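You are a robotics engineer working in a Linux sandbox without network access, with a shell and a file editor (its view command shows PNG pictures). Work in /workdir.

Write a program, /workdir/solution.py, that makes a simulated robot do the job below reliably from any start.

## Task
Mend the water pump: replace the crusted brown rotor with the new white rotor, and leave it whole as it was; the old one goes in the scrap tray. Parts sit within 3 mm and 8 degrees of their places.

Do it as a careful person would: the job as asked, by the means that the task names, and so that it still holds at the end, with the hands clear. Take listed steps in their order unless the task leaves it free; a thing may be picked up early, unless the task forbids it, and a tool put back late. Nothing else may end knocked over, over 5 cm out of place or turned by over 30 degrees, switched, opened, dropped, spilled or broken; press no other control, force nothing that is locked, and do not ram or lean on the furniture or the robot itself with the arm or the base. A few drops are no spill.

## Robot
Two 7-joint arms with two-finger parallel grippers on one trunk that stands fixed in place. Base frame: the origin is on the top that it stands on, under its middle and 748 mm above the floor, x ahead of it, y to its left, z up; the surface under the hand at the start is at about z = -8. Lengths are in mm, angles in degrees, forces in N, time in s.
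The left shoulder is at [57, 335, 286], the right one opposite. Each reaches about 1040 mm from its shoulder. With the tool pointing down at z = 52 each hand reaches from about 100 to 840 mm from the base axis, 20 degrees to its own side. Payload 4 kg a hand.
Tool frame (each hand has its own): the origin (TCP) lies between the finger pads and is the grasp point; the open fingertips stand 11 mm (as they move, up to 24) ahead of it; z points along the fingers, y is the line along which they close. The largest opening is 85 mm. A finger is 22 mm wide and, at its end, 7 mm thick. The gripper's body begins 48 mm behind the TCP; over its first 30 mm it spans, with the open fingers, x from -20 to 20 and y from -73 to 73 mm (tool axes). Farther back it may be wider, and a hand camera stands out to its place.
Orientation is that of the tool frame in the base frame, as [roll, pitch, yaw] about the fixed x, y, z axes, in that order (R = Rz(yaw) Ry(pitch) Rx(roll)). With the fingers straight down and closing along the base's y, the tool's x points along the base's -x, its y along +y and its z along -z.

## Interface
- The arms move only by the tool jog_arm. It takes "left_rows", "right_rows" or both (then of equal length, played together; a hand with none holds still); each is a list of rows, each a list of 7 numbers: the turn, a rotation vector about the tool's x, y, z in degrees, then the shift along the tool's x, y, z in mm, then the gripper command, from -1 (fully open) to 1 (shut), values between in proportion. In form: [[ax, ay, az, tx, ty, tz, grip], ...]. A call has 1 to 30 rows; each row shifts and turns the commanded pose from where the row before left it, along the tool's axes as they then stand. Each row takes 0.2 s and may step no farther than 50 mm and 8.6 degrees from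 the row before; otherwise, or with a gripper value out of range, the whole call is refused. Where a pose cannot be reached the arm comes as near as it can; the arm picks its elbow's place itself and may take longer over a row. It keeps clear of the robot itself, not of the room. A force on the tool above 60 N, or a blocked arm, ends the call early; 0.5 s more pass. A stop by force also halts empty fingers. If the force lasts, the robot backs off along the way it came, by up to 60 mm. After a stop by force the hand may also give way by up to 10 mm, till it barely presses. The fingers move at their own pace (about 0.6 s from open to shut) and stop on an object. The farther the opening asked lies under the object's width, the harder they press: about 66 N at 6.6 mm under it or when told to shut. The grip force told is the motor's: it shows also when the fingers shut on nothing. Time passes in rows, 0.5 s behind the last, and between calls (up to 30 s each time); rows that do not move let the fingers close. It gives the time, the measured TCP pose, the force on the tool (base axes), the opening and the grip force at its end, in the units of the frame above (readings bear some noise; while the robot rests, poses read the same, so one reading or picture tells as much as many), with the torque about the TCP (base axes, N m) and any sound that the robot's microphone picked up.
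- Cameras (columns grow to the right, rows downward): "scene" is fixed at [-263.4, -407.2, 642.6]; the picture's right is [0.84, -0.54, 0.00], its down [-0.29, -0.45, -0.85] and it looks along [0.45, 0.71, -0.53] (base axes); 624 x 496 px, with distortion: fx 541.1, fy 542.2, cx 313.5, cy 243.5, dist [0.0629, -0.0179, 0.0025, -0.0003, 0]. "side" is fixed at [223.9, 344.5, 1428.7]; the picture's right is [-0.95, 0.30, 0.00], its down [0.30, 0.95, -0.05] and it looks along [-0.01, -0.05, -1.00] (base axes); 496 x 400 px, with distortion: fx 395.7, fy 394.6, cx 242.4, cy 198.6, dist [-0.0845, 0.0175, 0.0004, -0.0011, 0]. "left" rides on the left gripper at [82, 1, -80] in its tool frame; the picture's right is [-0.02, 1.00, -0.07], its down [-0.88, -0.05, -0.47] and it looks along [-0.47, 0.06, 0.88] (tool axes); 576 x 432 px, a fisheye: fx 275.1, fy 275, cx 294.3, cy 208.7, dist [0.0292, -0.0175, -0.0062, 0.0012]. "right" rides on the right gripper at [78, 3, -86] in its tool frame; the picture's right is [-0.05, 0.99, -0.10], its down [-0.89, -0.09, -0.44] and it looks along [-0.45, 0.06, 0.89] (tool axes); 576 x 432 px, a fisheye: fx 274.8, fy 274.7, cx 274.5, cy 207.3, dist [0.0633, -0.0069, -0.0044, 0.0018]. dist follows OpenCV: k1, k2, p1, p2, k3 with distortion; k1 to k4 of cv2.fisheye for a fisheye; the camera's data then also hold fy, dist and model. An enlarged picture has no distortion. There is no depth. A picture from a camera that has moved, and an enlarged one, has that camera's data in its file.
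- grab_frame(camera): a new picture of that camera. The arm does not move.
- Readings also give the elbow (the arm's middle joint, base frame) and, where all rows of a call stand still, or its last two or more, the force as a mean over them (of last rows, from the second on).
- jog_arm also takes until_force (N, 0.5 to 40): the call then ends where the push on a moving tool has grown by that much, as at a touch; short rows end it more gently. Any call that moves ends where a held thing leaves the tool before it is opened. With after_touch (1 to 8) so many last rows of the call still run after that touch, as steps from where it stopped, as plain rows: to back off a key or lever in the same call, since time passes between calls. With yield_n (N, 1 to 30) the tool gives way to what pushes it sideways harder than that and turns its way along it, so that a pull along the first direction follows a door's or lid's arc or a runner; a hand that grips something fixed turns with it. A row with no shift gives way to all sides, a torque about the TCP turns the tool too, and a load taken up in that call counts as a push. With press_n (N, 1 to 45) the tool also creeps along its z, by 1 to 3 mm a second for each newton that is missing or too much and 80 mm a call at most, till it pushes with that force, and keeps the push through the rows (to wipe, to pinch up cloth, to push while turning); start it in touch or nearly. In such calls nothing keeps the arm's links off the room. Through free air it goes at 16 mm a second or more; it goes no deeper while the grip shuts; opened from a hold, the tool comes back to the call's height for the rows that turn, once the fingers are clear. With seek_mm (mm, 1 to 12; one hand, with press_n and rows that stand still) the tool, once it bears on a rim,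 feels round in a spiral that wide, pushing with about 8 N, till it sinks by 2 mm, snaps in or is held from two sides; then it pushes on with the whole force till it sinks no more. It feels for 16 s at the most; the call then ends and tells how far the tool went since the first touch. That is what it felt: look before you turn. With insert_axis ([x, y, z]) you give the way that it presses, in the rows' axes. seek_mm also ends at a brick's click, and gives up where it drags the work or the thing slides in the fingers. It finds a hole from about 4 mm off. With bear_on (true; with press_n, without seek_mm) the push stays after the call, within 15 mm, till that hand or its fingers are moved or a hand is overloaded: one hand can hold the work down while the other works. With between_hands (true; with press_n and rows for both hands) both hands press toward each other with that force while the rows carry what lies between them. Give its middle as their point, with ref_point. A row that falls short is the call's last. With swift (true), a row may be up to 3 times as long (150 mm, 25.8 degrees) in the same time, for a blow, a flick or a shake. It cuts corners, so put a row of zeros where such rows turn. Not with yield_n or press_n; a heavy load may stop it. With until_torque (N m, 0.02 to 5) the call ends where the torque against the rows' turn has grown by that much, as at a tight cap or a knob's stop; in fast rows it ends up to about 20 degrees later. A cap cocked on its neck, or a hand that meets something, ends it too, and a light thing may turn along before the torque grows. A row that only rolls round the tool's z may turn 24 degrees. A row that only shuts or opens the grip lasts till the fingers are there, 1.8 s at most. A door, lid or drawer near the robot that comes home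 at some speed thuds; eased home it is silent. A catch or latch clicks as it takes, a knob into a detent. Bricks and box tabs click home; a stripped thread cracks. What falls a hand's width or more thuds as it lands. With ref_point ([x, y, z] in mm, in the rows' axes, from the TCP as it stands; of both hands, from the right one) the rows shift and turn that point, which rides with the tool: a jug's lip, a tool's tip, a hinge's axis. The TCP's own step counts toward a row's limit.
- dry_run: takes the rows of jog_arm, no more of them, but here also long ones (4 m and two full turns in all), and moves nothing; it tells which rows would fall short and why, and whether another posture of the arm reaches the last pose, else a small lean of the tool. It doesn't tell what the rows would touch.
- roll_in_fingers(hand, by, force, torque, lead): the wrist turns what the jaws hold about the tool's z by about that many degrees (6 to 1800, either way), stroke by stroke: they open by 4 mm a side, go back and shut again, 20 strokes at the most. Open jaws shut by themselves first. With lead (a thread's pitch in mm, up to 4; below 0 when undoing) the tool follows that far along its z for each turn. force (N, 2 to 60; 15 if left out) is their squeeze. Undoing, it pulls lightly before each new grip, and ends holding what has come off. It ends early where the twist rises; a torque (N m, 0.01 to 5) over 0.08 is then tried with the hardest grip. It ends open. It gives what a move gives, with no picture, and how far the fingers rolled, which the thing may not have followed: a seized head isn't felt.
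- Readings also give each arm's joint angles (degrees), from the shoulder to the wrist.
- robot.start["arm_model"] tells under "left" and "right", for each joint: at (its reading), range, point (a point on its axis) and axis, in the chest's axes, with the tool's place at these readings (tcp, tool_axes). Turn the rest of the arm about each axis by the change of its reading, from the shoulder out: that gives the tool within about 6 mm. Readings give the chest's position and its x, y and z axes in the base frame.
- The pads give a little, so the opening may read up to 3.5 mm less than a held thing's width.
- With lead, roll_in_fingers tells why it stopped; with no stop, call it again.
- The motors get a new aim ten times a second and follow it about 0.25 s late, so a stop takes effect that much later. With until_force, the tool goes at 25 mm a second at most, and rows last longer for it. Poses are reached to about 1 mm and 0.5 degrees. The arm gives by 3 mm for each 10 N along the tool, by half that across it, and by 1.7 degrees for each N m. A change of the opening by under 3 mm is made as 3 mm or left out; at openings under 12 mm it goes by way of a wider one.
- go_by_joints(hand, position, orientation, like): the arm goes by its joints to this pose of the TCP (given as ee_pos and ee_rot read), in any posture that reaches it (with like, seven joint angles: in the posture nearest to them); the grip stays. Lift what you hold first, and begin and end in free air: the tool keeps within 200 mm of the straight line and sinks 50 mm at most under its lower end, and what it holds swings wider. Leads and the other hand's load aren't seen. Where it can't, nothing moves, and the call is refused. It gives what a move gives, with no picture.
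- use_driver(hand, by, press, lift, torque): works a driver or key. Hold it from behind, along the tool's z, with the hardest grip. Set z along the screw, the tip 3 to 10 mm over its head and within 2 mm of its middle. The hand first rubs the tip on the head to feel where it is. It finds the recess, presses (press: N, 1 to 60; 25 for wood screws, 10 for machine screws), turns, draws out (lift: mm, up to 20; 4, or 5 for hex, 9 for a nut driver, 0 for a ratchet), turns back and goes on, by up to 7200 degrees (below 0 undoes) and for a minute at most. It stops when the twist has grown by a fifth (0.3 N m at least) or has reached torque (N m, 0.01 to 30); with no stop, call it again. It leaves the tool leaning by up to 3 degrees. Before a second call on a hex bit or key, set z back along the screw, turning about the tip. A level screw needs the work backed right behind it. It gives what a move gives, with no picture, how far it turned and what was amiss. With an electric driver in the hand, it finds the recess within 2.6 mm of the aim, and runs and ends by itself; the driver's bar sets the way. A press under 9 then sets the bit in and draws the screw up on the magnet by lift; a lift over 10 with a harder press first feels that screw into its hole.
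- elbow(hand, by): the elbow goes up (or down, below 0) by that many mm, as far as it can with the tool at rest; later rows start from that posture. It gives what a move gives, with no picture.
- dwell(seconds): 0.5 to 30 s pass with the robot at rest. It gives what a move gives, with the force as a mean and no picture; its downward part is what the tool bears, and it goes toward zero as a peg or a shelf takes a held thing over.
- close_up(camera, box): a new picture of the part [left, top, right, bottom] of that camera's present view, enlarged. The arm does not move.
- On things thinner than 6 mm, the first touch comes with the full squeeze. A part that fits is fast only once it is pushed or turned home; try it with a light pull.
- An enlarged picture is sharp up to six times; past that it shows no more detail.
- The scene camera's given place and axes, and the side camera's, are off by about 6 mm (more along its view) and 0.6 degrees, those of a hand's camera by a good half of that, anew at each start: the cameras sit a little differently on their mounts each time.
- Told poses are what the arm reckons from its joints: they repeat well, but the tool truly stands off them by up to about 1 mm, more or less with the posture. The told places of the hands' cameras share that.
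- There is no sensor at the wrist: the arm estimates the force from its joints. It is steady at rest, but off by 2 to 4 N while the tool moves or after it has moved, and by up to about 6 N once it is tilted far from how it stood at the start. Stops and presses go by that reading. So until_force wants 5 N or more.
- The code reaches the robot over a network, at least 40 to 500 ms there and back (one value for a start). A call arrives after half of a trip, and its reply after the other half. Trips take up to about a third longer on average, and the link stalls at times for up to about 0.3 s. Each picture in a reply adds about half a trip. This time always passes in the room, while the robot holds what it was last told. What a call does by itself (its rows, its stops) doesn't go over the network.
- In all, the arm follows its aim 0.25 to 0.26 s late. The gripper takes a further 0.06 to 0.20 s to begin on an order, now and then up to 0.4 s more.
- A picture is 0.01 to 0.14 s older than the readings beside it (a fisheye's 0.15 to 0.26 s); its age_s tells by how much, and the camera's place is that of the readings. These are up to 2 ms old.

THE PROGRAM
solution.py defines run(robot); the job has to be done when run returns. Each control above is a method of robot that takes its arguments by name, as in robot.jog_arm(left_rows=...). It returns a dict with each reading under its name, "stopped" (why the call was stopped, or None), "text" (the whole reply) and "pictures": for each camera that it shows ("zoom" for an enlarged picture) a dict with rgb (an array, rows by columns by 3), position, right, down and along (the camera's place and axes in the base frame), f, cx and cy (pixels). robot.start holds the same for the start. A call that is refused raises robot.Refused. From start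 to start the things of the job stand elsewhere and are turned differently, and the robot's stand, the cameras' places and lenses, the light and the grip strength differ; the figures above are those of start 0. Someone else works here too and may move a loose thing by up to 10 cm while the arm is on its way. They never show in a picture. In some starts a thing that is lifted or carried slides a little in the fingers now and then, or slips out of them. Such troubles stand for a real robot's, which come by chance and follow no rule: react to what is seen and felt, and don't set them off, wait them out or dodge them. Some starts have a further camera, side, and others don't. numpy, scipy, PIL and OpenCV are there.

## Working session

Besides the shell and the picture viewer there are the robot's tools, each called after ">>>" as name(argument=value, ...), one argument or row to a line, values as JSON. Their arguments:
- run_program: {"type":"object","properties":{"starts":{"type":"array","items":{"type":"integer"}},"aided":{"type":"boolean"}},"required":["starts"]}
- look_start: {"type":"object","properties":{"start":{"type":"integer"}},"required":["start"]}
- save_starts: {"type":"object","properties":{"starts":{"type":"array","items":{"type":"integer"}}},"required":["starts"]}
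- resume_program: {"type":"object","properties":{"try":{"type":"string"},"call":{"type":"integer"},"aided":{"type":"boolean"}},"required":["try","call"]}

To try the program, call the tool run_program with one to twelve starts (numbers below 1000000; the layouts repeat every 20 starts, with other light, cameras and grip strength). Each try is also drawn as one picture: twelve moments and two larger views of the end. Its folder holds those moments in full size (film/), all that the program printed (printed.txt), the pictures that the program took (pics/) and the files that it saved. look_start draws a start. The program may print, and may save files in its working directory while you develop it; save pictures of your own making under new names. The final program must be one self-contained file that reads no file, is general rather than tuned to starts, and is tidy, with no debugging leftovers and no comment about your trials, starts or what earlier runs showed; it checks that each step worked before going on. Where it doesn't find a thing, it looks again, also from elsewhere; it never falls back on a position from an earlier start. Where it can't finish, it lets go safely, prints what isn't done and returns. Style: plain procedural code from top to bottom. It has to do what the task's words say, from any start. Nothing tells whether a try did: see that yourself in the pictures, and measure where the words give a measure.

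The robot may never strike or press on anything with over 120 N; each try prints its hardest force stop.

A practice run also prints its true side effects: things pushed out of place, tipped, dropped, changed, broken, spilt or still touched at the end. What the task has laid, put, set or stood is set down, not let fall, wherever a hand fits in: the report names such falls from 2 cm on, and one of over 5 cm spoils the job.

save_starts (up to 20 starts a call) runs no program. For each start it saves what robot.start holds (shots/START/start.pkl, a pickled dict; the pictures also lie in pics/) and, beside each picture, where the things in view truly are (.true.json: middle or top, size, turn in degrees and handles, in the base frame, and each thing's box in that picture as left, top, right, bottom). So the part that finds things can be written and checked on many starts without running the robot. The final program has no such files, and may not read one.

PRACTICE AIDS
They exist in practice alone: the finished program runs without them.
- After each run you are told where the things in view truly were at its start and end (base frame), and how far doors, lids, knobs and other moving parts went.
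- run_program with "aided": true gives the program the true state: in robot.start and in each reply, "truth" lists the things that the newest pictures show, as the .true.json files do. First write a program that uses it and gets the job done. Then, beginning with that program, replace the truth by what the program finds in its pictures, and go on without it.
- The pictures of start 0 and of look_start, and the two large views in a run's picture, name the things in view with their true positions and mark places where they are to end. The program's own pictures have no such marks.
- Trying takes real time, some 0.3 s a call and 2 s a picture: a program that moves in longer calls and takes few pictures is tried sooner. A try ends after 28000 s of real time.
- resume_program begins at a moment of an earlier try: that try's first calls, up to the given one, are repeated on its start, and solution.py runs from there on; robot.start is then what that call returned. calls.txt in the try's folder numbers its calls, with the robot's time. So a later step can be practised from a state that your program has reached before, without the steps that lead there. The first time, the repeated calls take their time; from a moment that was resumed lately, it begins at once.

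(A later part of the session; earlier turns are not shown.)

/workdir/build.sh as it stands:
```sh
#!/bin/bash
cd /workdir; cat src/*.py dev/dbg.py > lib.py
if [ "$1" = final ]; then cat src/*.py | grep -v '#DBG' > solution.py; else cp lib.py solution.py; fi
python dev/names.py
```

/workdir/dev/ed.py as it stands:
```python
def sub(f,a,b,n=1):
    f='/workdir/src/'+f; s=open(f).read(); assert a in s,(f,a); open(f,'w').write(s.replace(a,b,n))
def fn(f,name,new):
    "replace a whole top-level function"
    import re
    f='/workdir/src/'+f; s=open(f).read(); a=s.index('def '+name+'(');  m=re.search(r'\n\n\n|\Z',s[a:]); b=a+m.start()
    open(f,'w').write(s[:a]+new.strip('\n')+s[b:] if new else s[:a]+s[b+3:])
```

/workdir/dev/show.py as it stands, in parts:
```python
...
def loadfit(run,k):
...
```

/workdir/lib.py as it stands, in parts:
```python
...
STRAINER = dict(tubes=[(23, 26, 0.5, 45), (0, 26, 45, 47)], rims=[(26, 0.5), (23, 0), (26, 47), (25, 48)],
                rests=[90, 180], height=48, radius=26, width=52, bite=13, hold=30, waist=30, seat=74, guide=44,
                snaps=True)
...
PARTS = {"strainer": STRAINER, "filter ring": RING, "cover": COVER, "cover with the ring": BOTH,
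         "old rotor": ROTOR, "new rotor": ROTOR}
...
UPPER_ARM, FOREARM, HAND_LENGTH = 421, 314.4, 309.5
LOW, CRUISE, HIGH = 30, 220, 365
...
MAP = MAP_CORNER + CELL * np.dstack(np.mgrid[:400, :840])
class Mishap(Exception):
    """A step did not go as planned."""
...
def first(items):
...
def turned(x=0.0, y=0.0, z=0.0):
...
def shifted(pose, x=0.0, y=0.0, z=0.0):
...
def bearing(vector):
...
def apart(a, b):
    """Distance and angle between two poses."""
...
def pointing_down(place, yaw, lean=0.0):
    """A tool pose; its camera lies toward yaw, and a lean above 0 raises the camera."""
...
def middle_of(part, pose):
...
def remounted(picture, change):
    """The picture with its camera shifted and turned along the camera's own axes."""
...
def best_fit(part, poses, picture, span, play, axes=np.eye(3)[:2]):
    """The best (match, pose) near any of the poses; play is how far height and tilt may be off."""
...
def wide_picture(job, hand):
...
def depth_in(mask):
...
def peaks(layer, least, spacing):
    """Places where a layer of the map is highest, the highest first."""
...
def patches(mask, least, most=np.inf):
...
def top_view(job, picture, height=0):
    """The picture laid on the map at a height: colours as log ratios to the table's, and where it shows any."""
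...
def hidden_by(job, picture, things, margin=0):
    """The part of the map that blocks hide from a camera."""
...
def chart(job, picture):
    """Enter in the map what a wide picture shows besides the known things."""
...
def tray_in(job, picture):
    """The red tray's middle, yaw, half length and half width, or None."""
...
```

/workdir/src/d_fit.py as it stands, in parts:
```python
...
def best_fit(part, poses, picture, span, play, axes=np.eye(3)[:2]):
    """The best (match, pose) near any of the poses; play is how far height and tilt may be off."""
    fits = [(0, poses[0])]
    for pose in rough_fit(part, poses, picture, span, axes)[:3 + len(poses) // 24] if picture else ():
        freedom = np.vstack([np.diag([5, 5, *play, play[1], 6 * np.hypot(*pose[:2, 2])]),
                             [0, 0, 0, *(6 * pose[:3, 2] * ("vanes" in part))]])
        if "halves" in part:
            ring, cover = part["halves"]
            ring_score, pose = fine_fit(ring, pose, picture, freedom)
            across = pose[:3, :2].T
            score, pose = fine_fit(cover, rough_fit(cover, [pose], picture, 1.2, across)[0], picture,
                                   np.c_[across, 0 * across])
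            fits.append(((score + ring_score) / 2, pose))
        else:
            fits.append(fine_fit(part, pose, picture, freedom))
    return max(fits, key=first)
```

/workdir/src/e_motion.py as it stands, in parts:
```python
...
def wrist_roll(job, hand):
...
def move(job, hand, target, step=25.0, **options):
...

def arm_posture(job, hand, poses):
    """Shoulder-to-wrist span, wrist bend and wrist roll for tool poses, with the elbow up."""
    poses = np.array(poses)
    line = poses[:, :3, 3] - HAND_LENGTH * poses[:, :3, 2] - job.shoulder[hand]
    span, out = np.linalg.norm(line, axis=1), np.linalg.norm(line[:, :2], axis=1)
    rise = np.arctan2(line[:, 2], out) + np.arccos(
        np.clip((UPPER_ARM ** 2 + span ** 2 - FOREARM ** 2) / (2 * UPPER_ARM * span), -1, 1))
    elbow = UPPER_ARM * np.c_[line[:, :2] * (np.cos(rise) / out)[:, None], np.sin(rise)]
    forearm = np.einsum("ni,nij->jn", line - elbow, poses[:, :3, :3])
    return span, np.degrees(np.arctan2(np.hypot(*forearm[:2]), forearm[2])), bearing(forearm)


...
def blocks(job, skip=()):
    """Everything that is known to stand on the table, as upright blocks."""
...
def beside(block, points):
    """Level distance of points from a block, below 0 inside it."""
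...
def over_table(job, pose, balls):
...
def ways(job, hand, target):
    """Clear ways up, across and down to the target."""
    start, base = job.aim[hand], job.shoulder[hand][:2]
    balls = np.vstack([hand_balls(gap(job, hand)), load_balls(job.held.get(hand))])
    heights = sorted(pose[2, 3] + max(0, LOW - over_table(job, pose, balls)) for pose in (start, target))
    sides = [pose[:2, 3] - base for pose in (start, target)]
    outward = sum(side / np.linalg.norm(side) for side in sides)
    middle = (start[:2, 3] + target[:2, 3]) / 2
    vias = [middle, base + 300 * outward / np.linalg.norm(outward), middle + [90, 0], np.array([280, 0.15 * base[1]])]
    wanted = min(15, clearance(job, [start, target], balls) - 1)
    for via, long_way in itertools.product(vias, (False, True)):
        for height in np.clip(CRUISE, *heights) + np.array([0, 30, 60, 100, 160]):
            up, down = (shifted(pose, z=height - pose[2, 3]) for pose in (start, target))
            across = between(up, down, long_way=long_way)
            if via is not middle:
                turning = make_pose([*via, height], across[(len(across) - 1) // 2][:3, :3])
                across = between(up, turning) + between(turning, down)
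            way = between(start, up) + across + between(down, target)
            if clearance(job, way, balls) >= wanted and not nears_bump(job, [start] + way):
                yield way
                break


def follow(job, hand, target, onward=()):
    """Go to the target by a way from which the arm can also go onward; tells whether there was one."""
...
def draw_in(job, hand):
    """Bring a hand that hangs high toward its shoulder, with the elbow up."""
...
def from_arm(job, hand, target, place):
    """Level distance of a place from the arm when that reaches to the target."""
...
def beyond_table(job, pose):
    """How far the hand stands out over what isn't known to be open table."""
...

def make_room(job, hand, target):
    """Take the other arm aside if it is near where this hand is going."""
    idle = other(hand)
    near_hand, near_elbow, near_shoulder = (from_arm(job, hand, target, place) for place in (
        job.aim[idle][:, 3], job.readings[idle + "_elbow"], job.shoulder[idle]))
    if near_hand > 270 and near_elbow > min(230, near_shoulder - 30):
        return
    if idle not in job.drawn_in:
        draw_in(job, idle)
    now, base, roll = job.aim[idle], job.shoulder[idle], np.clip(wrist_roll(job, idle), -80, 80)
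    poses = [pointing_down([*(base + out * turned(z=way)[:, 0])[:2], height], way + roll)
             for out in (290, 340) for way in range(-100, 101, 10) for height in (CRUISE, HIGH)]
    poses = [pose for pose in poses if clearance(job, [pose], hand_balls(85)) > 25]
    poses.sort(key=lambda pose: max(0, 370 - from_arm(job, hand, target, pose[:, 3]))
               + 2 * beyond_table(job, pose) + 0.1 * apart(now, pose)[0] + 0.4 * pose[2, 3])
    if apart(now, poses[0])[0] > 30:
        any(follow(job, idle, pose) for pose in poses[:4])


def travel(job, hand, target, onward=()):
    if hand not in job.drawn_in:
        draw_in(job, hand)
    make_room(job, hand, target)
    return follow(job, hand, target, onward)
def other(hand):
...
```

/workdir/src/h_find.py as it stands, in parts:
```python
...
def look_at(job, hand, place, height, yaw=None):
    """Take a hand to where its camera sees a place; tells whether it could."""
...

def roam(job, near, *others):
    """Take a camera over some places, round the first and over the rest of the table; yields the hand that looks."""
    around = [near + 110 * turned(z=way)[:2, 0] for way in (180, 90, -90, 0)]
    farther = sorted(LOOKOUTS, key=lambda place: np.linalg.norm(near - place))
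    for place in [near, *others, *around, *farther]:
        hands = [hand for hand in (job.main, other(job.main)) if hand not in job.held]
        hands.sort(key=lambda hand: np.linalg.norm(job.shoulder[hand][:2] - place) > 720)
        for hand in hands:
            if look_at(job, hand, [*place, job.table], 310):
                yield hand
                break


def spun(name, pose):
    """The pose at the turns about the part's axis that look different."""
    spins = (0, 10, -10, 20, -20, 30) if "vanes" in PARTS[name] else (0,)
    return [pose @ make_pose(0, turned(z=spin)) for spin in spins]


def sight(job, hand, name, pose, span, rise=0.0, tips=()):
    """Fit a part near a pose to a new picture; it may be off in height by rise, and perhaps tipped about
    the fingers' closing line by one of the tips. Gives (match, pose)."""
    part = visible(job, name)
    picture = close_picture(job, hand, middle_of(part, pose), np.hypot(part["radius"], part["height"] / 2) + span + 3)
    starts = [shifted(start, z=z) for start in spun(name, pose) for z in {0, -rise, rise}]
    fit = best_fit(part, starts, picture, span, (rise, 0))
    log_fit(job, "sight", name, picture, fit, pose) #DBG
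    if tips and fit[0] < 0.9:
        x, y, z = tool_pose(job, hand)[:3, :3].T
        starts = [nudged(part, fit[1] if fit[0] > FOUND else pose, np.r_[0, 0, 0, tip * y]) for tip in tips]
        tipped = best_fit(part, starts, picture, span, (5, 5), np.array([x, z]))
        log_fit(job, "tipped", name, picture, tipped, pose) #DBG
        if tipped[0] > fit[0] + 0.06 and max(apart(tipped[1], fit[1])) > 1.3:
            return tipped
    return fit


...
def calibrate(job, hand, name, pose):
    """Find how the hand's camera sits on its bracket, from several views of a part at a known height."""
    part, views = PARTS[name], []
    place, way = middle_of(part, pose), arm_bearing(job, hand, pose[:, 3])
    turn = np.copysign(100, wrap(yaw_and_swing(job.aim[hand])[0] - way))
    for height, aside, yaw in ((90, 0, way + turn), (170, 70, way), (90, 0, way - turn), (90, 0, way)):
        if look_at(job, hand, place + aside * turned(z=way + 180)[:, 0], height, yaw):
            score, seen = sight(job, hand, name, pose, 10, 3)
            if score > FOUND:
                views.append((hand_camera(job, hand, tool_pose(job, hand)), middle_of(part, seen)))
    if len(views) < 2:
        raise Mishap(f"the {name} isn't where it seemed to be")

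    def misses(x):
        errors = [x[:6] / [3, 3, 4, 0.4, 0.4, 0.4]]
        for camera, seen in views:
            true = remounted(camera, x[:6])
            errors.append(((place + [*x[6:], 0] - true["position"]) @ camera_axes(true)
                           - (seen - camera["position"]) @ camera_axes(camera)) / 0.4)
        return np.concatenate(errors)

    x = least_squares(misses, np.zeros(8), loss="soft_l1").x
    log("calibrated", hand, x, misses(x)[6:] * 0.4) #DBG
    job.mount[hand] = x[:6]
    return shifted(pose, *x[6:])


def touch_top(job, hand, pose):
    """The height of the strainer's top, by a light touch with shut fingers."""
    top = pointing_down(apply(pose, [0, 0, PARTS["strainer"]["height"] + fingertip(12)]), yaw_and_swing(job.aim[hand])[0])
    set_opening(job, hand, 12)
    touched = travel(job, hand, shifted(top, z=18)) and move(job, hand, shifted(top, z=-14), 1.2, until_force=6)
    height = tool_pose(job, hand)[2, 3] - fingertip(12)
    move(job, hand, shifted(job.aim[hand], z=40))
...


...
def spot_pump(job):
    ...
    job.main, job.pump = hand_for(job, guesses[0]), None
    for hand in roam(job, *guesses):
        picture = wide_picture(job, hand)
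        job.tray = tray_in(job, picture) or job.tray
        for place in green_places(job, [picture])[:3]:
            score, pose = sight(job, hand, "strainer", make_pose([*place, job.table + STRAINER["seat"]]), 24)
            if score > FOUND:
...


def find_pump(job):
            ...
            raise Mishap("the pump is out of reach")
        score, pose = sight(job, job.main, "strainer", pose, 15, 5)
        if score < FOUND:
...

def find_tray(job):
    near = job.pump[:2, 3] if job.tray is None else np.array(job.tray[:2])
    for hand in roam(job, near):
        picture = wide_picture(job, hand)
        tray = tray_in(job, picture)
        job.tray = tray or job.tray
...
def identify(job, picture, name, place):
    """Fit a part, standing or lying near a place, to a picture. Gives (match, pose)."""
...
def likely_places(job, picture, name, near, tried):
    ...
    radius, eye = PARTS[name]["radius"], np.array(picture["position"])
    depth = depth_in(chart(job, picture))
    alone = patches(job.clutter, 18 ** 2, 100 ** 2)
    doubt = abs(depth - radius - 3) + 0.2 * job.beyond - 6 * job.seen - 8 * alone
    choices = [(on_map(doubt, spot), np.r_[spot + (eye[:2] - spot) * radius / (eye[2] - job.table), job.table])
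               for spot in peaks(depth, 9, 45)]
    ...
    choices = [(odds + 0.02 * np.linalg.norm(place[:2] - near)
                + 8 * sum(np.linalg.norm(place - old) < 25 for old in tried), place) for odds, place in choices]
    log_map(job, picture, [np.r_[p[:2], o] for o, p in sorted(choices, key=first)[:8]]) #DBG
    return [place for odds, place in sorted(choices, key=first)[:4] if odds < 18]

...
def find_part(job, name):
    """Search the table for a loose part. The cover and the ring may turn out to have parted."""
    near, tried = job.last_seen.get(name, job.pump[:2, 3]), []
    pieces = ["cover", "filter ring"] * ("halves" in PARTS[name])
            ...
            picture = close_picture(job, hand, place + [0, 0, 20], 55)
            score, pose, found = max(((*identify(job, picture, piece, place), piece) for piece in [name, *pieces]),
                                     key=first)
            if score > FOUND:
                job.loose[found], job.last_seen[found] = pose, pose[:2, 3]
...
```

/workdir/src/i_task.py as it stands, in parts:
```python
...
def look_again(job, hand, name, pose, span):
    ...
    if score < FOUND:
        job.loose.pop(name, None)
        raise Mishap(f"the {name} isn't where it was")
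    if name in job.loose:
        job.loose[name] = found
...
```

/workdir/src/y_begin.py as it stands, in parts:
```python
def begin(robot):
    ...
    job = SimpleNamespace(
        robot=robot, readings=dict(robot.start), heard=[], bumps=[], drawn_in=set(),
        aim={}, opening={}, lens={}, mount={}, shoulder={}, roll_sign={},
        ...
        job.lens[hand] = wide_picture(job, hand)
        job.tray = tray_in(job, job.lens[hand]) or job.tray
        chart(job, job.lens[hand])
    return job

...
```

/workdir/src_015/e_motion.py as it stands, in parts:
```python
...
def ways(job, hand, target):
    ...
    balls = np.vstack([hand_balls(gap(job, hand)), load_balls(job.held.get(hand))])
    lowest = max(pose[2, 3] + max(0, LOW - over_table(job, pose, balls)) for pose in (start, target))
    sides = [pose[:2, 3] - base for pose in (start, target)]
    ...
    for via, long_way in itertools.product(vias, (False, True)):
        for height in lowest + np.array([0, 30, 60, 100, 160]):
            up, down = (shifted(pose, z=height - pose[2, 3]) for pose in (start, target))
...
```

```bash
cd /workdir/dev && python - <<'E'
from ed import *
sub('e_motion.py','''    heights = sorted(pose[2, 3] + max(0, LOW - over_table(job, pose, balls)) for pose in (start, target))''',
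 '''    lowest = max(pose[2, 3] + max(0, LOW - over_table(job, pose, balls)) for pose in (start, target))''')
sub('e_motion.py','np.clip(CRUISE, *heights) + np.array','lowest + np.array')
fn('e_motion.py','arm_posture','''
def arm_joints(job, hand, poses):
    """The elbow's and the wrist's places, from the shoulder, for tool poses with the elbow up."""
    wrist = poses[:, :3, 3] - HAND_LENGTH * poses[:, :3, 2] - job.shoulder[hand]
    span, out = np.linalg.norm(wrist, axis=1), np.linalg.norm(wrist[:, :2], axis=1)
    rise = np.arctan2(wrist[:, 2], out) + np.arccos(
        np.clip((UPPER_ARM ** 2 + span ** 2 - FOREARM ** 2) / (2 * UPPER_ARM * span), -1, 1))
    return UPPER_ARM * np.c_[wrist[:, :2] * (np.cos(rise) / out)[:, None], np.sin(rise)], wrist


def arm_posture(job, hand, poses):
    """Shoulder-to-wrist span, wrist bend and wrist roll for tool poses."""
    poses = np.array(poses)
    elbow, wrist = arm_joints(job, hand, poses)
    forearm = np.einsum("ni,nij->jn", wrist - elbow, poses[:, :3, :3])
    return np.linalg.norm(wrist, axis=1), np.degrees(np.arctan2(np.hypot(*forearm[:2]), forearm[2])), bearing(forearm)
''')
fn('e_motion.py','make_room','''
def make_room(job, hand, target):
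    """Take the other arm aside if it is near where this hand is going; where the room is unknown, it folds up."""
    idle = other(hand)
    base = job.shoulder[idle]
    elbow_room = min(230, from_arm(job, hand, target, base) - 30)
    if (from_arm(job, hand, target, job.aim[idle][:, 3]) > 270
            and from_arm(job, hand, target, job.readings[idle + "_elbow"]) > elbow_room):
        return
    if idle not in job.drawn_in:
        draw_in(job, idle)
    roll, choices = np.clip(wrist_roll(job, idle), -80, 80), []
    for out, way, height in itertools.product((230, 290, 340), range(-100, 101, 10), (CRUISE, HIGH)):
        pose = pointing_down([*(base + out * turned(z=way)[:, 0])[:2], height], way + roll)
        elbow = base + arm_joints(job, idle, pose[None])[0][0]
        crowding = (max(0, 370 - from_arm(job, hand, target, pose[:, 3]))
                    + 2 * max(0, 240 - from_arm(job, hand, target, elbow)))
        risk = beyond_table(job, pose) * (0.3 if out < 250 else 1.5 if height == HIGH else 5) + 0.3 * height
        choices.append((crowding + risk + 0.1 * apart(job.aim[idle], pose)[0], pose))
    for _, pose in sorted(choices, key=first)[:6]:
        if apart(job.aim[idle], pose)[0] < 30 or follow(job, idle, pose):
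            break
''')
fn('h_find.py','roam','''
def roam(job, near, *others):
    """Take a camera over some places, then over what it hasn't shown yet, the nearest first.
    Yields the hand that looks and its wide picture."""
    unseen = np.exp(-np.linalg.norm(MAP - near, axis=2) / 200) * (abs(MAP[..., 0] - 190) < 290)
    unseen *= np.all([beside(block, MAP) > 20 for block in blocks(job)], axis=0)
    places = [near, *others]
    for _ in range(24):
        unseen *= (job.beyond == 0) | ~job.charted
        place = places.pop(0) if places else next(peaks(cv2.GaussianBlur(unseen, (0, 0), 25), -1, 1))
        unseen[np.linalg.norm(MAP - place, axis=2) < 90] *= 0.2
        hands = [hand for hand in (job.main, other(job.main)) if hand not in job.held]
        hands.sort(key=lambda hand: np.linalg.norm(job.shoulder[hand][:2] - place) > 720)
        hand = next((hand for hand in hands if look_at(job, hand, [*place, job.table], 310)), None)
        if hand:
            picture = wide_picture(job, hand)
            shown = (depth_in(top_view(job, picture)[1]) > 35) & ~hidden_by(job, picture, blocks(job), 20)
            unseen[shown & (np.linalg.norm(MAP - picture["position"][:2], axis=2) < 280)] *= 0.05
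            yield hand, picture
''')
sub('h_find.py','''    starts = [shifted(start, z=z) for start in spun(name, pose) for z in {0, -rise, rise}]''',
'''    starts = [shifted(start, z=z) for start in spun(name, pose) for z in range(-rise, rise + 1, 3)]''')
sub('h_find.py','span, rise=0.0, tips','span, rise=0, tips')
sub('h_find.py','sight(job, hand, name, pose, 10, 3)','sight(job, hand, name, pose, 18, 15)')
sub('h_find.py','[3, 3, 4, 0.4, 0.4, 0.4]','[4, 4, 8, 0.4, 0.4, 0.4]')
sub('h_find.py','sight(job, job.main, "strainer", pose, 15, 5)','sight(job, job.main, "strainer", pose, 18, 15)')
sub('h_find.py','job.table + STRAINER["seat"]]), 24)','job.table + STRAINER["seat"]]), 24, 24)')
sub('h_find.py','''    for hand in roam(job, *guesses):
        picture = wide_picture(job, hand)
''','''    for hand, picture in roam(job, *guesses):
''')
sub('h_find.py','''    for hand in roam(job, near):
        picture = wide_picture(job, hand)
''','''    for _, picture in roam(job, near):
''')
sub('h_find.py','''    for hand in roam(job, near):
        wide = wide_picture(job, hand)
''','''    for hand, wide in roam(job, near):
''')
sub('h_find.py','''    touched = travel(job, hand, shifted(top, z=18)) and move(job, hand, shifted(top, z=-14), 1.2, until_force=6)''',
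'''    touched = travel(job, hand, shifted(top, z=26)) and move(job, hand, shifted(top, z=-20), 1.6, until_force=6)''')
sub('h_find.py','''            score, pose, found = max(((*identify(job, picture, piece, place), piece) for piece in [name, *pieces]),
                                     key=first)
''','''            if picture is None:
                continue
            depths = (0,) if job.mount[hand].any() else (-7, 0, 7)
            score, pose, found = max(((*identify(job, remounted(picture, [0, 0, depth, 0, 0, 0]), piece, place), piece)
                                      for piece in [name, *pieces] for depth in depths), key=first)
''')
sub('h_find.py','near, tried = job.last_seen.get(name, job.pump[:2, 3]), []','near, tried = job.last_seen.get(name, job.pump[:2, 3]), list(job.empty)')
sub('h_find.py','''    depth = depth_in(chart(job, picture))
    alone = patches(job.clutter, 18 ** 2, 100 ** 2)
    doubt = abs(depth - radius - 3) + 0.2 * job.beyond - 6 * job.seen - 8 * alone
''','''    depth = depth_in(chart(job, picture)) * (abs(MAP[..., 0] - 190) < 290)
    alone = patches(job.clutter | ~job.charted, 18 ** 2, 100 ** 2)
    doubt = abs(depth - radius - 3) + 0.2 * job.beyond - 6 * job.seen - 8 * alone
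''')
sub('h_find.py','np.linalg.norm(place - old) < 25','np.linalg.norm((place - old)[:2]) < 25')
sub('h_find.py','[:4] if odds < 18]','[:3] if odds < 8 + len(tried)]')
sub('i_task.py','''        job.loose.pop(name, None)
        raise Mishap(f"the {name} isn't where it was")''','''        job.loose.pop(name, None)
        job.empty.append(middle_of(PARTS[name], pose))
        raise Mishap(f"the {name} isn't where it was")''')
sub('y_begin.py','bumps=[], ','bumps=[], empty=[], ')
sub('y_begin.py','''        job.tray = tray_in(job, job.lens[hand]) or job.tray
        chart(job, job.lens[hand])
''','''    for picture in robot.start["pictures"].values():
        job.tray = job.tray or tray_in(job, picture)
    for picture in job.lens.values():
        chart(job, picture)
''')
E
cd ..; ./build.sh; cat > dev/t10.py <<'E'
from show import *
import time
for run,ks in (('016_start67',(1,2,3,4,6,12)),('016_start69',(1,2,3,5)),('016_start76',(2,4,5,7))):
    for k in ks:
        f=loadfit(run,k); t=time.time(); rise=24
        s,p=best_fit(STRAINER,[shifted(f.guess,z=z) for z in range(-rise,rise+1,3)],f.p,24,(rise,0)); print(run,k,round(f.score,2),'->',round(s,2),p[:3,3],round(time.time()-t,1))
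E
cd dev; python t10.py; sed -i 's/print(n,len(fixed).*/print(n,T.get("scrap tray",{}).get("centre"),np.round(job.tray[:2]) if job.tray else None,end=" | ")/' t9.py; python t9.py
```

```text
unused set()
016_start67 1 0.48 -> 0.97 [200.6  105.45  77.22] 0.8
016_start67 2 0.29 -> 0.34 [447.47 -18.64  85.25] 0.7
016_start67 3 0.25 -> 0.4 [447.91  78.57  35.13] 0.7
016_start67 4 0.59 -> 0.92 [200.02 106.11  76.84] 0.7
016_start67 6 0.43 -> 0.89 [200.37 104.66  76.73] 0.7
016_start67 12 0.4 -> 0.46 [440.13 -45.82  77.32] 0.7
016_start69 1 0.63 -> 0.9 [167.56 -95.33  74.64] 0.7
016_start69 2 0.58 -> 0.91 [167.88 -95.29  74.54] 0.6
016_start69 3 0.44 -> 0.89 [167.33 -95.28  74.51] 0.6
016_start69 5 0.43 -> 0.48 [444.28 -98.86  49.34] 0.7
016_start76 2 0.95 -> 0.95 [190.34  89.46  62.16] 0.7
016_start76 4 0.53 -> 0.89 [195.89  89.73  62.95] 0.8
016_start76 5 0.74 -> 0.73 [192.91  89.57  66.99] 0.6
016_start76 7 0.46 -> 0.91 [192.61  88.98  62.74] 0.8
0 [319.0, -64.0, 5.0] [302. -59.] | 1 [122.0, -123.0, 11.0] [ 111. -126.] | 2 [206.0, -155.0, 13.0] [ 192. -151.] | 3 [220.0, -134.0, 6.0] [ 235. -124.] | 4 [204.0, -301.0, 4.0] [ 209. -303.] | 5 [173.0, -35.0, 11.0] [187. -60.] | 6 None [ 208. -217.] | 7 [231.0, -178.0, 10.0] [ 231. -170.] | 8 [136.0, -65.0, 11.0] [139. -69.] | 9 [243.0, -393.0, 6.0] [ 243. -401.] | 10 [193.0, -214.0, 11.0] [ 199. -214.] | 11 [279.0, -564.0, 12.0] [ 271. -561.] | 12 [256.0, -206.0, 5.0] [ 258. -203.] | 13 [182.0, -52.0, 11.0] [181. -57.] | 14 [353.0, -383.0, 8.0] [ 355. -386.] | 15 [255.0, -273.0, 8.0] [ 257. -271.] | 16 [102.0, -174.0, 11.0] [ 111. -176.] | 17 None [181. -76.] | 18 None [ 263. -140.] | 19 None [ 180. -167.] | 20 [319.0, -64.0, 5.0] [314. -65.] | 21 [122.0, -123.0, 11.0] [ 132. -128.] | 22 [206.0, -155.0, 13.0] [ 208. -176.] | 23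 [220.0, -134.0, 6.0] [ 228. -133.] | 24 [204.0, -301.0, 4.0] [ 215. -309.] | 25 [173.0, -35.0, 11.0] [182. -42.] | 26 None [ 206. -212.] | 27 [231.0, -178.0, 10.0] [ 242. -179.] | 28 [136.0, -65.0, 11.0] [151. -77.] | 29 [243.0, -393.0, 6.0] [ 240. -408.] | 30 [193.0, -214.0, 11.0] [ 193. -231.] | 31 [279.0, -564.0, 12.0] [ 275. -557.] | 32 [256.0, -206.0, 5.0] [ 252. -205.] | 33 [182.0, -52.0, 11.0] [190. -59.] | 34 [353.0, -383.0, 8.0] [ 350. -369.] | 35 [255.0, -273.0, 8.0] [ 227. -286.] | 36 [102.0, -174.0, 11.0] [ 106. -172.] | 37 None [192. -66.] | 38 None [ 247. -115.] | 39 None [ 183. -165.] | 
```

```bash
cd /workdir/dev && python - <<'E'
from ed import *
sub('d_fit.py','[:3 + len(poses) // 24]','[:6 + len(poses) // 24]')
E
cd ..; ./build.sh; cd dev; python t10.py | tail -3
```

```text
unused set()
016_start76 4 0.53 -> 0.89 [195.89  89.73  62.95] 0.8
016_start76 5 0.74 -> 0.98 [192.25  89.27  62.65] 0.7
016_start76 7 0.46 -> 0.91 [192.61  88.98  62.72] 0.8
```

>>> run_program(
  starts=[67,69,76,74,73,78,79,80,91,83],
  aided=true,
)

```text
start 67: the program ran to its end; ended at 376 s after 235 calls; force stops 0; side effects: none; picture: runs/017_start67/film.png
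truly, at the start (base frame, mm): new white rotor middle [190.0, 245.0, 19.0], turned -93.0 degrees; strainer middle [199.0, 104.0, 93.0], turned -90.0 degrees; pump scrap top [231.0, -178.0, -1.0], turned -73.0 degrees; pump leaflet middle [514.0, 63.0, 125.0], turned -80.0 degrees; scrap tray middle [231.0, -178.0, 10.0], turned -73.0 degrees
truly, at the end (base frame, mm): new white rotor middle [198.0, 105.0, 69.0], turned -90.0 degrees; filter ring middle [200.0, 105.0, 103.0], turned -94.0 degrees; chamber cover middle [199.0, 104.0, 91.0], turned -91.0 degrees; strainer middle [199.0, 104.0, 93.0], turned -90.0 degrees; crusted brown rotor middle [232.0, -179.0, 23.0], turned -119.0 degrees; pump scrap top [231.0, -178.0, -1.0], turned -73.0 degrees; scrap tray middle [231.0, -178.0, 10.0], turned -73.0 degrees; rotor rest middle [180.0, 352.0, 3.0], turned -105.0 degrees; pump leaflet middle [514.0, 63.0, 125.0], turned -80.0 degrees
The pump is mended and the old rotor is in the scrap tray.
calls 235 t 375.7 heard 53:pop 76:pop 202:snap 224:snap | mishaps

start 69: the program ran to its end; ended at 462 s after 315 calls; force stops 0; side effects: none; picture: runs/017_start69/film.png
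truly, at the start (base frame, mm): new white rotor middle [261.0, 63.0, 16.0], turned 61.0 degrees; filter ring middle [167.0, -94.0, 101.0], turned -77.0 degrees; chamber cover middle [167.0, -94.0, 89.0], turned -77.0 degrees; strainer middle [167.0, -94.0, 91.0], turned -77.0 degrees; pump scrap top [243.0, -393.0, -4.0], turned -135.0 degrees; pump leaflet middle [482.0, -113.0, 133.0], turned -70.0 degrees; scrap tray middle [243.0, -393.0, 6.0], turned -135.0 degrees
truly, at the end (base frame, mm): 
Stopped, as the scrap tray is out of reach. Not done: the old rotor isn't in the scrap tray; the new rotor isn't fitted; the cover with the ring isn't fitted; the strainer isn't fitted.
calls 315 t 462.0 heard 61:pop 81:pop | mishaps 143:the scrap tray is out of reach 165:the scrap tray is out of reach 190:the scrap tray is out of reach 213:the scrap tray is out of reach 237:the scrap tray is out of reach 261:the scrap tray is out of reach 284:the scrap tray is out of reach 305:the scrap tray is out of reach

start 76: the program ran to its end; ended at 340 s after 239 calls; force stops 0; side effects: none; picture: runs/017_start76/film.png
truly, at the start (base frame, mm): new white rotor middle [296.0, 255.0, 21.0], turned -148.0 degrees; filter ring middle [194.0, 90.0, 105.0], turned -89.0 degrees; chamber cover middle [194.0, 90.0, 93.0], turned -89.0 degrees; strainer middle [194.0, 90.0, 95.0], turned -89.0 degrees; pump scrap top [102.0, -174.0, 1.0], turned -104.0 degrees; pump leaflet middle [538.0, 127.0, 120.0], turned -89.0 degrees; rotor rest middle [212.0, 428.0, 5.0], turned -74.0 degrees
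truly, at the end (base frame, mm): new white rotor middle [194.0, 91.0, 71.0], turned -150.0 degrees; filter ring middle [194.0, 90.0, 105.0], turned -90.0 degrees; chamber cover middle [194.0, 90.0, 93.0], turned -90.0 degrees; strainer middle [194.0, 90.0, 95.0], turned -90.0 degrees; crusted brown rotor middle [102.0, -173.0, 25.0], turned -121.0 degrees; pump scrap top [102.0, -174.0, 1.0], turned -104.0 degrees; rotor rest middle [212.0, 428.0, 5.0], turned -74.0 degrees; scrap tray middle [102.0, -174.0, 11.0], turned -104.0 degrees
The pump is mended and the old rotor is in the scrap tray.
calls 239 t 340.0 heard 55:pop 74:pop 207:snap 234:snap | mishaps

start 74: the program ran to its end; ended at 539 s after 409 calls; force stops 0; side effects: none; picture: runs/017_start74/film.png
truly, at the start (base frame, mm): new white rotor middle [16.0, 144.0, 18.0], turned 104.0 degrees; filter ring middle [241.0, -169.0, 102.0], turned -54.0 degrees; chamber cover middle [241.0, -169.0, 90.0], turned -54.0 degrees; strainer middle [241.0, -169.0, 92.0], turned -54.0 degrees; pump scrap top [353.0, -383.0, -2.0], turned -77.0 degrees; pump leaflet middle [531.0, -63.0, 127.0], turned -46.0 degrees; scrap tray middle [353.0, -383.0, 8.0], turned -77.0 degrees
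truly, at the end (base frame, mm): 
Stopped, as no hand can get at the new rotor. Not done: the new rotor isn't fitted; the cover with the ring isn't fitted; the strainer isn't fitted.
calls 409 t 539.2 heard 72:pop 94:pop | mishaps 180:the new rotor left the fingers 206:a pose was out of reach 247:the fingers met something on their way to the new  279:stopped in row 6 (right hand): the arm was blocked 281:stopped in row 1 (right hand): the arm was blocked 283:stopped in row 3 (right hand): the arm was blocked 409:no hand can get at the new rotor 409:no hand can get at the new rotor

start 73: the program ran to its end; ended at 308 s after 219 calls; force stops 0; side effects: none; picture: runs/017_start73/film.png
truly, at the start (base frame, mm): new white rotor middle [85.0, 223.0, 21.0], turned 78.0 degrees; filter ring middle [165.0, 140.0, 106.0], turned -76.0 degrees; chamber cover middle [165.0, 140.0, 94.0], turned -76.0 degrees; strainer middle [165.0, 140.0, 96.0], turned -76.0 degrees; pump scrap top [182.0, -52.0, 1.0], turned -90.0 degrees; pump leaflet middle [410.0, 312.0, 124.0], turned -61.0 degrees; scrap tray middle [182.0, -52.0, 11.0], turned -90.0 degrees
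truly, at the end (base frame, mm): new white rotor middle [165.0, 141.0, 71.0], turned 165.0 degrees; filter ring middle [165.0, 140.0, 106.0], turned -77.0 degrees; chamber cover middle [165.0, 140.0, 94.0], turned -77.0 degrees; strainer middle [165.0, 140.0, 96.0], turned -77.0 degrees; crusted brown rotor middle [183.0, -50.0, 25.0], turned -103.0 degrees; pump scrap top [182.0, -52.0, 1.0], turned -90.0 degrees; rotor rest middle [114.0, 490.0, 5.0], turned -127.0 degrees; scrap tray middle [182.0, -52.0, 11.0], turned -90.0 degrees; pump leaflet middle [410.0, 312.0, 124.0], turned -61.0 degrees
The pump is mended and the old rotor is in the scrap tray.
calls 219 t 307.5 heard 56:pop 78:pop 185:snap 214:snap | mishaps

start 78: the program ran to its end; ended at 327 s after 200 calls; force stops 0; side effects: none; picture: runs/017_start78/film.png
truly, at the start (base frame, mm): 
truly, at the end (base frame, mm): 
The pump is mended and the old rotor is in the scrap tray.
calls 200 t 325.9 heard 64:pop 83:pop 169:snap 196:snap | mishaps

start 79: the program ran to its end; ended at 320 s after 223 calls; force stops 0; side effects: none; picture: runs/017_start79/film.png
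truly, at the start (base frame, mm): 
truly, at the end (base frame, mm): 
The pump is mended and the old rotor is in the scrap tray.
calls 223 t 320.0 heard 52:pop 70:pop 191:snap 218:snap | mishaps

start 80: the program ran to its end; ended at 388 s after 247 calls; force stops 0; side effects: none; picture: runs/017_start80/film.png
truly, at the start (base frame, mm): new white rotor middle [86.0, 566.0, 16.0], turned 37.0 degrees; strainer middle [244.0, 227.0, 90.0], turned -83.0 degrees; pump scrap top [319.0, -64.0, -4.0], turned -98.0 degrees; scrap tray middle [319.0, -64.0, 5.0], turned -98.0 degrees; pump leaflet middle [556.0, 346.0, 130.0], turned -78.0 degrees; rotor rest middle [243.0, 513.0, 0.0], turned -77.0 degrees
truly, at the end (base frame, mm): new white rotor middle [245.0, 228.0, 66.0], turned -21.0 degrees; filter ring middle [244.0, 227.0, 100.0], turned -84.0 degrees; chamber cover middle [244.0, 227.0, 88.0], turned -84.0 degrees; strainer middle [244.0, 227.0, 90.0], turned -83.0 degrees; crusted brown rotor middle [322.0, -63.0, 20.0], turned -108.0 degrees; pump scrap top [319.0, -64.0, -4.0], turned -98.0 degrees; rotor rest middle [243.0, 513.0, 0.0], turned -77.0 degrees; scrap tray middle [319.0, -64.0, 5.0], turned -98.0 degrees
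The pump is mended and the old rotor is in the scrap tray.
calls 247 t 387.7 heard 66:pop 87:pop 215:snap 235:snap | mishaps 138:the new rotor isn't where it was

start 91: the program ran to its end; ended at 66 s after 62 calls; force stops 0; side effects: none; picture: runs/017_start91/film.png
truly, at the start (base frame, mm): new white rotor middle [235.0, -76.0, 22.0], turned 156.0 degrees; filter ring middle [250.0, -278.0, 106.0], turned -81.0 degrees; chamber cover middle [250.0, -278.0, 94.0], turned -81.0 degrees; strainer middle [250.0, -278.0, 96.0], turned -81.0 degrees; pump scrap top [279.0, -564.0, 2.0], turned -108.0 degrees; pump leaflet middle [465.0, -182.0, 140.0], turned -65.0 degrees; scrap tray middle [279.0, -564.0, 12.0], turned -108.0 degrees; rotor rest middle [226.0, 55.0, 6.0], turned -137.0 degrees
truly, at the end (base frame, mm): new white rotor middle [235.0, -76.0, 22.0], turned 156.0 degrees; strainer middle [250.0, -278.0, 96.0], turned -81.0 degrees; pump scrap top [279.0, -564.0, 2.0], turned -108.0 degrees; scrap tray middle [279.0, -564.0, 12.0], turned -108.0 degrees; pump leaflet middle [465.0, -182.0, 140.0], turned -65.0 degrees; rotor rest middle [226.0, 55.0, 6.0], turned -137.0 degrees
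Stopped, as the pump is out of reach. Not done: the old rotor isn't in the scrap tray; the new rotor isn't fitted; the cover with the ring isn't fitted; the strainer isn't fitted.
calls 62 t 65.6 heard | mishaps 13:the pump is out of reach 20:the pump is out of reach 27:the pump is out of reach 34:the pump is out of reach 41:the pump is out of reach 48:the pump is out of reach 55:the pump is out of reach 62:the pump is out of reach

start 83: the program ran to its end; ended at 267 s after 184 calls; force stops 0; side effects: none; picture: runs/017_start83/film.png
truly, at the start (base frame, mm): new white rotor middle [247.0, 204.0, 17.0], turned 140.0 degrees; filter ring middle [211.0, 98.0, 101.0], turned -97.0 degrees; chamber cover middle [211.0, 98.0, 89.0], turned -97.0 degrees; strainer middle [211.0, 98.0, 91.0], turned -97.0 degrees; pump scrap top [220.0, -134.0, -3.0], turned -78.0 degrees; pump leaflet middle [494.0, 125.0, 137.0], turned -90.0 degrees; scrap tray middle [220.0, -134.0, 6.0], turned -78.0 degrees; rotor rest middle [197.0, 427.0, 1.0], turned -126.0 degrees
truly, at the end (base frame, mm): new white rotor middle [210.0, 98.0, 67.0], turned 144.0 degrees; filter ring middle [210.0, 97.0, 101.0], turned -96.0 degrees; chamber cover middle [211.0, 98.0, 89.0], turned -96.0 degrees; strainer middle [211.0, 98.0, 91.0], turned -97.0 degrees; crusted brown rotor middle [221.0, -132.0, 21.0], turned -109.0 degrees; pump scrap top [220.0, -134.0, -3.0], turned -78.0 degrees; rotor rest middle [197.0, 427.0, 1.0], turned -126.0 degrees; scrap tray middle [220.0, -134.0, 6.0], turned -78.0 degrees; pump leaflet middle [494.0, 125.0, 137.0], turned -90.0 degrees
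The pump is mended and the old rotor is in the scrap tray.
calls 184 t 266.9 heard 53:pop 75:pop 155:snap 180:snap | mishaps
```

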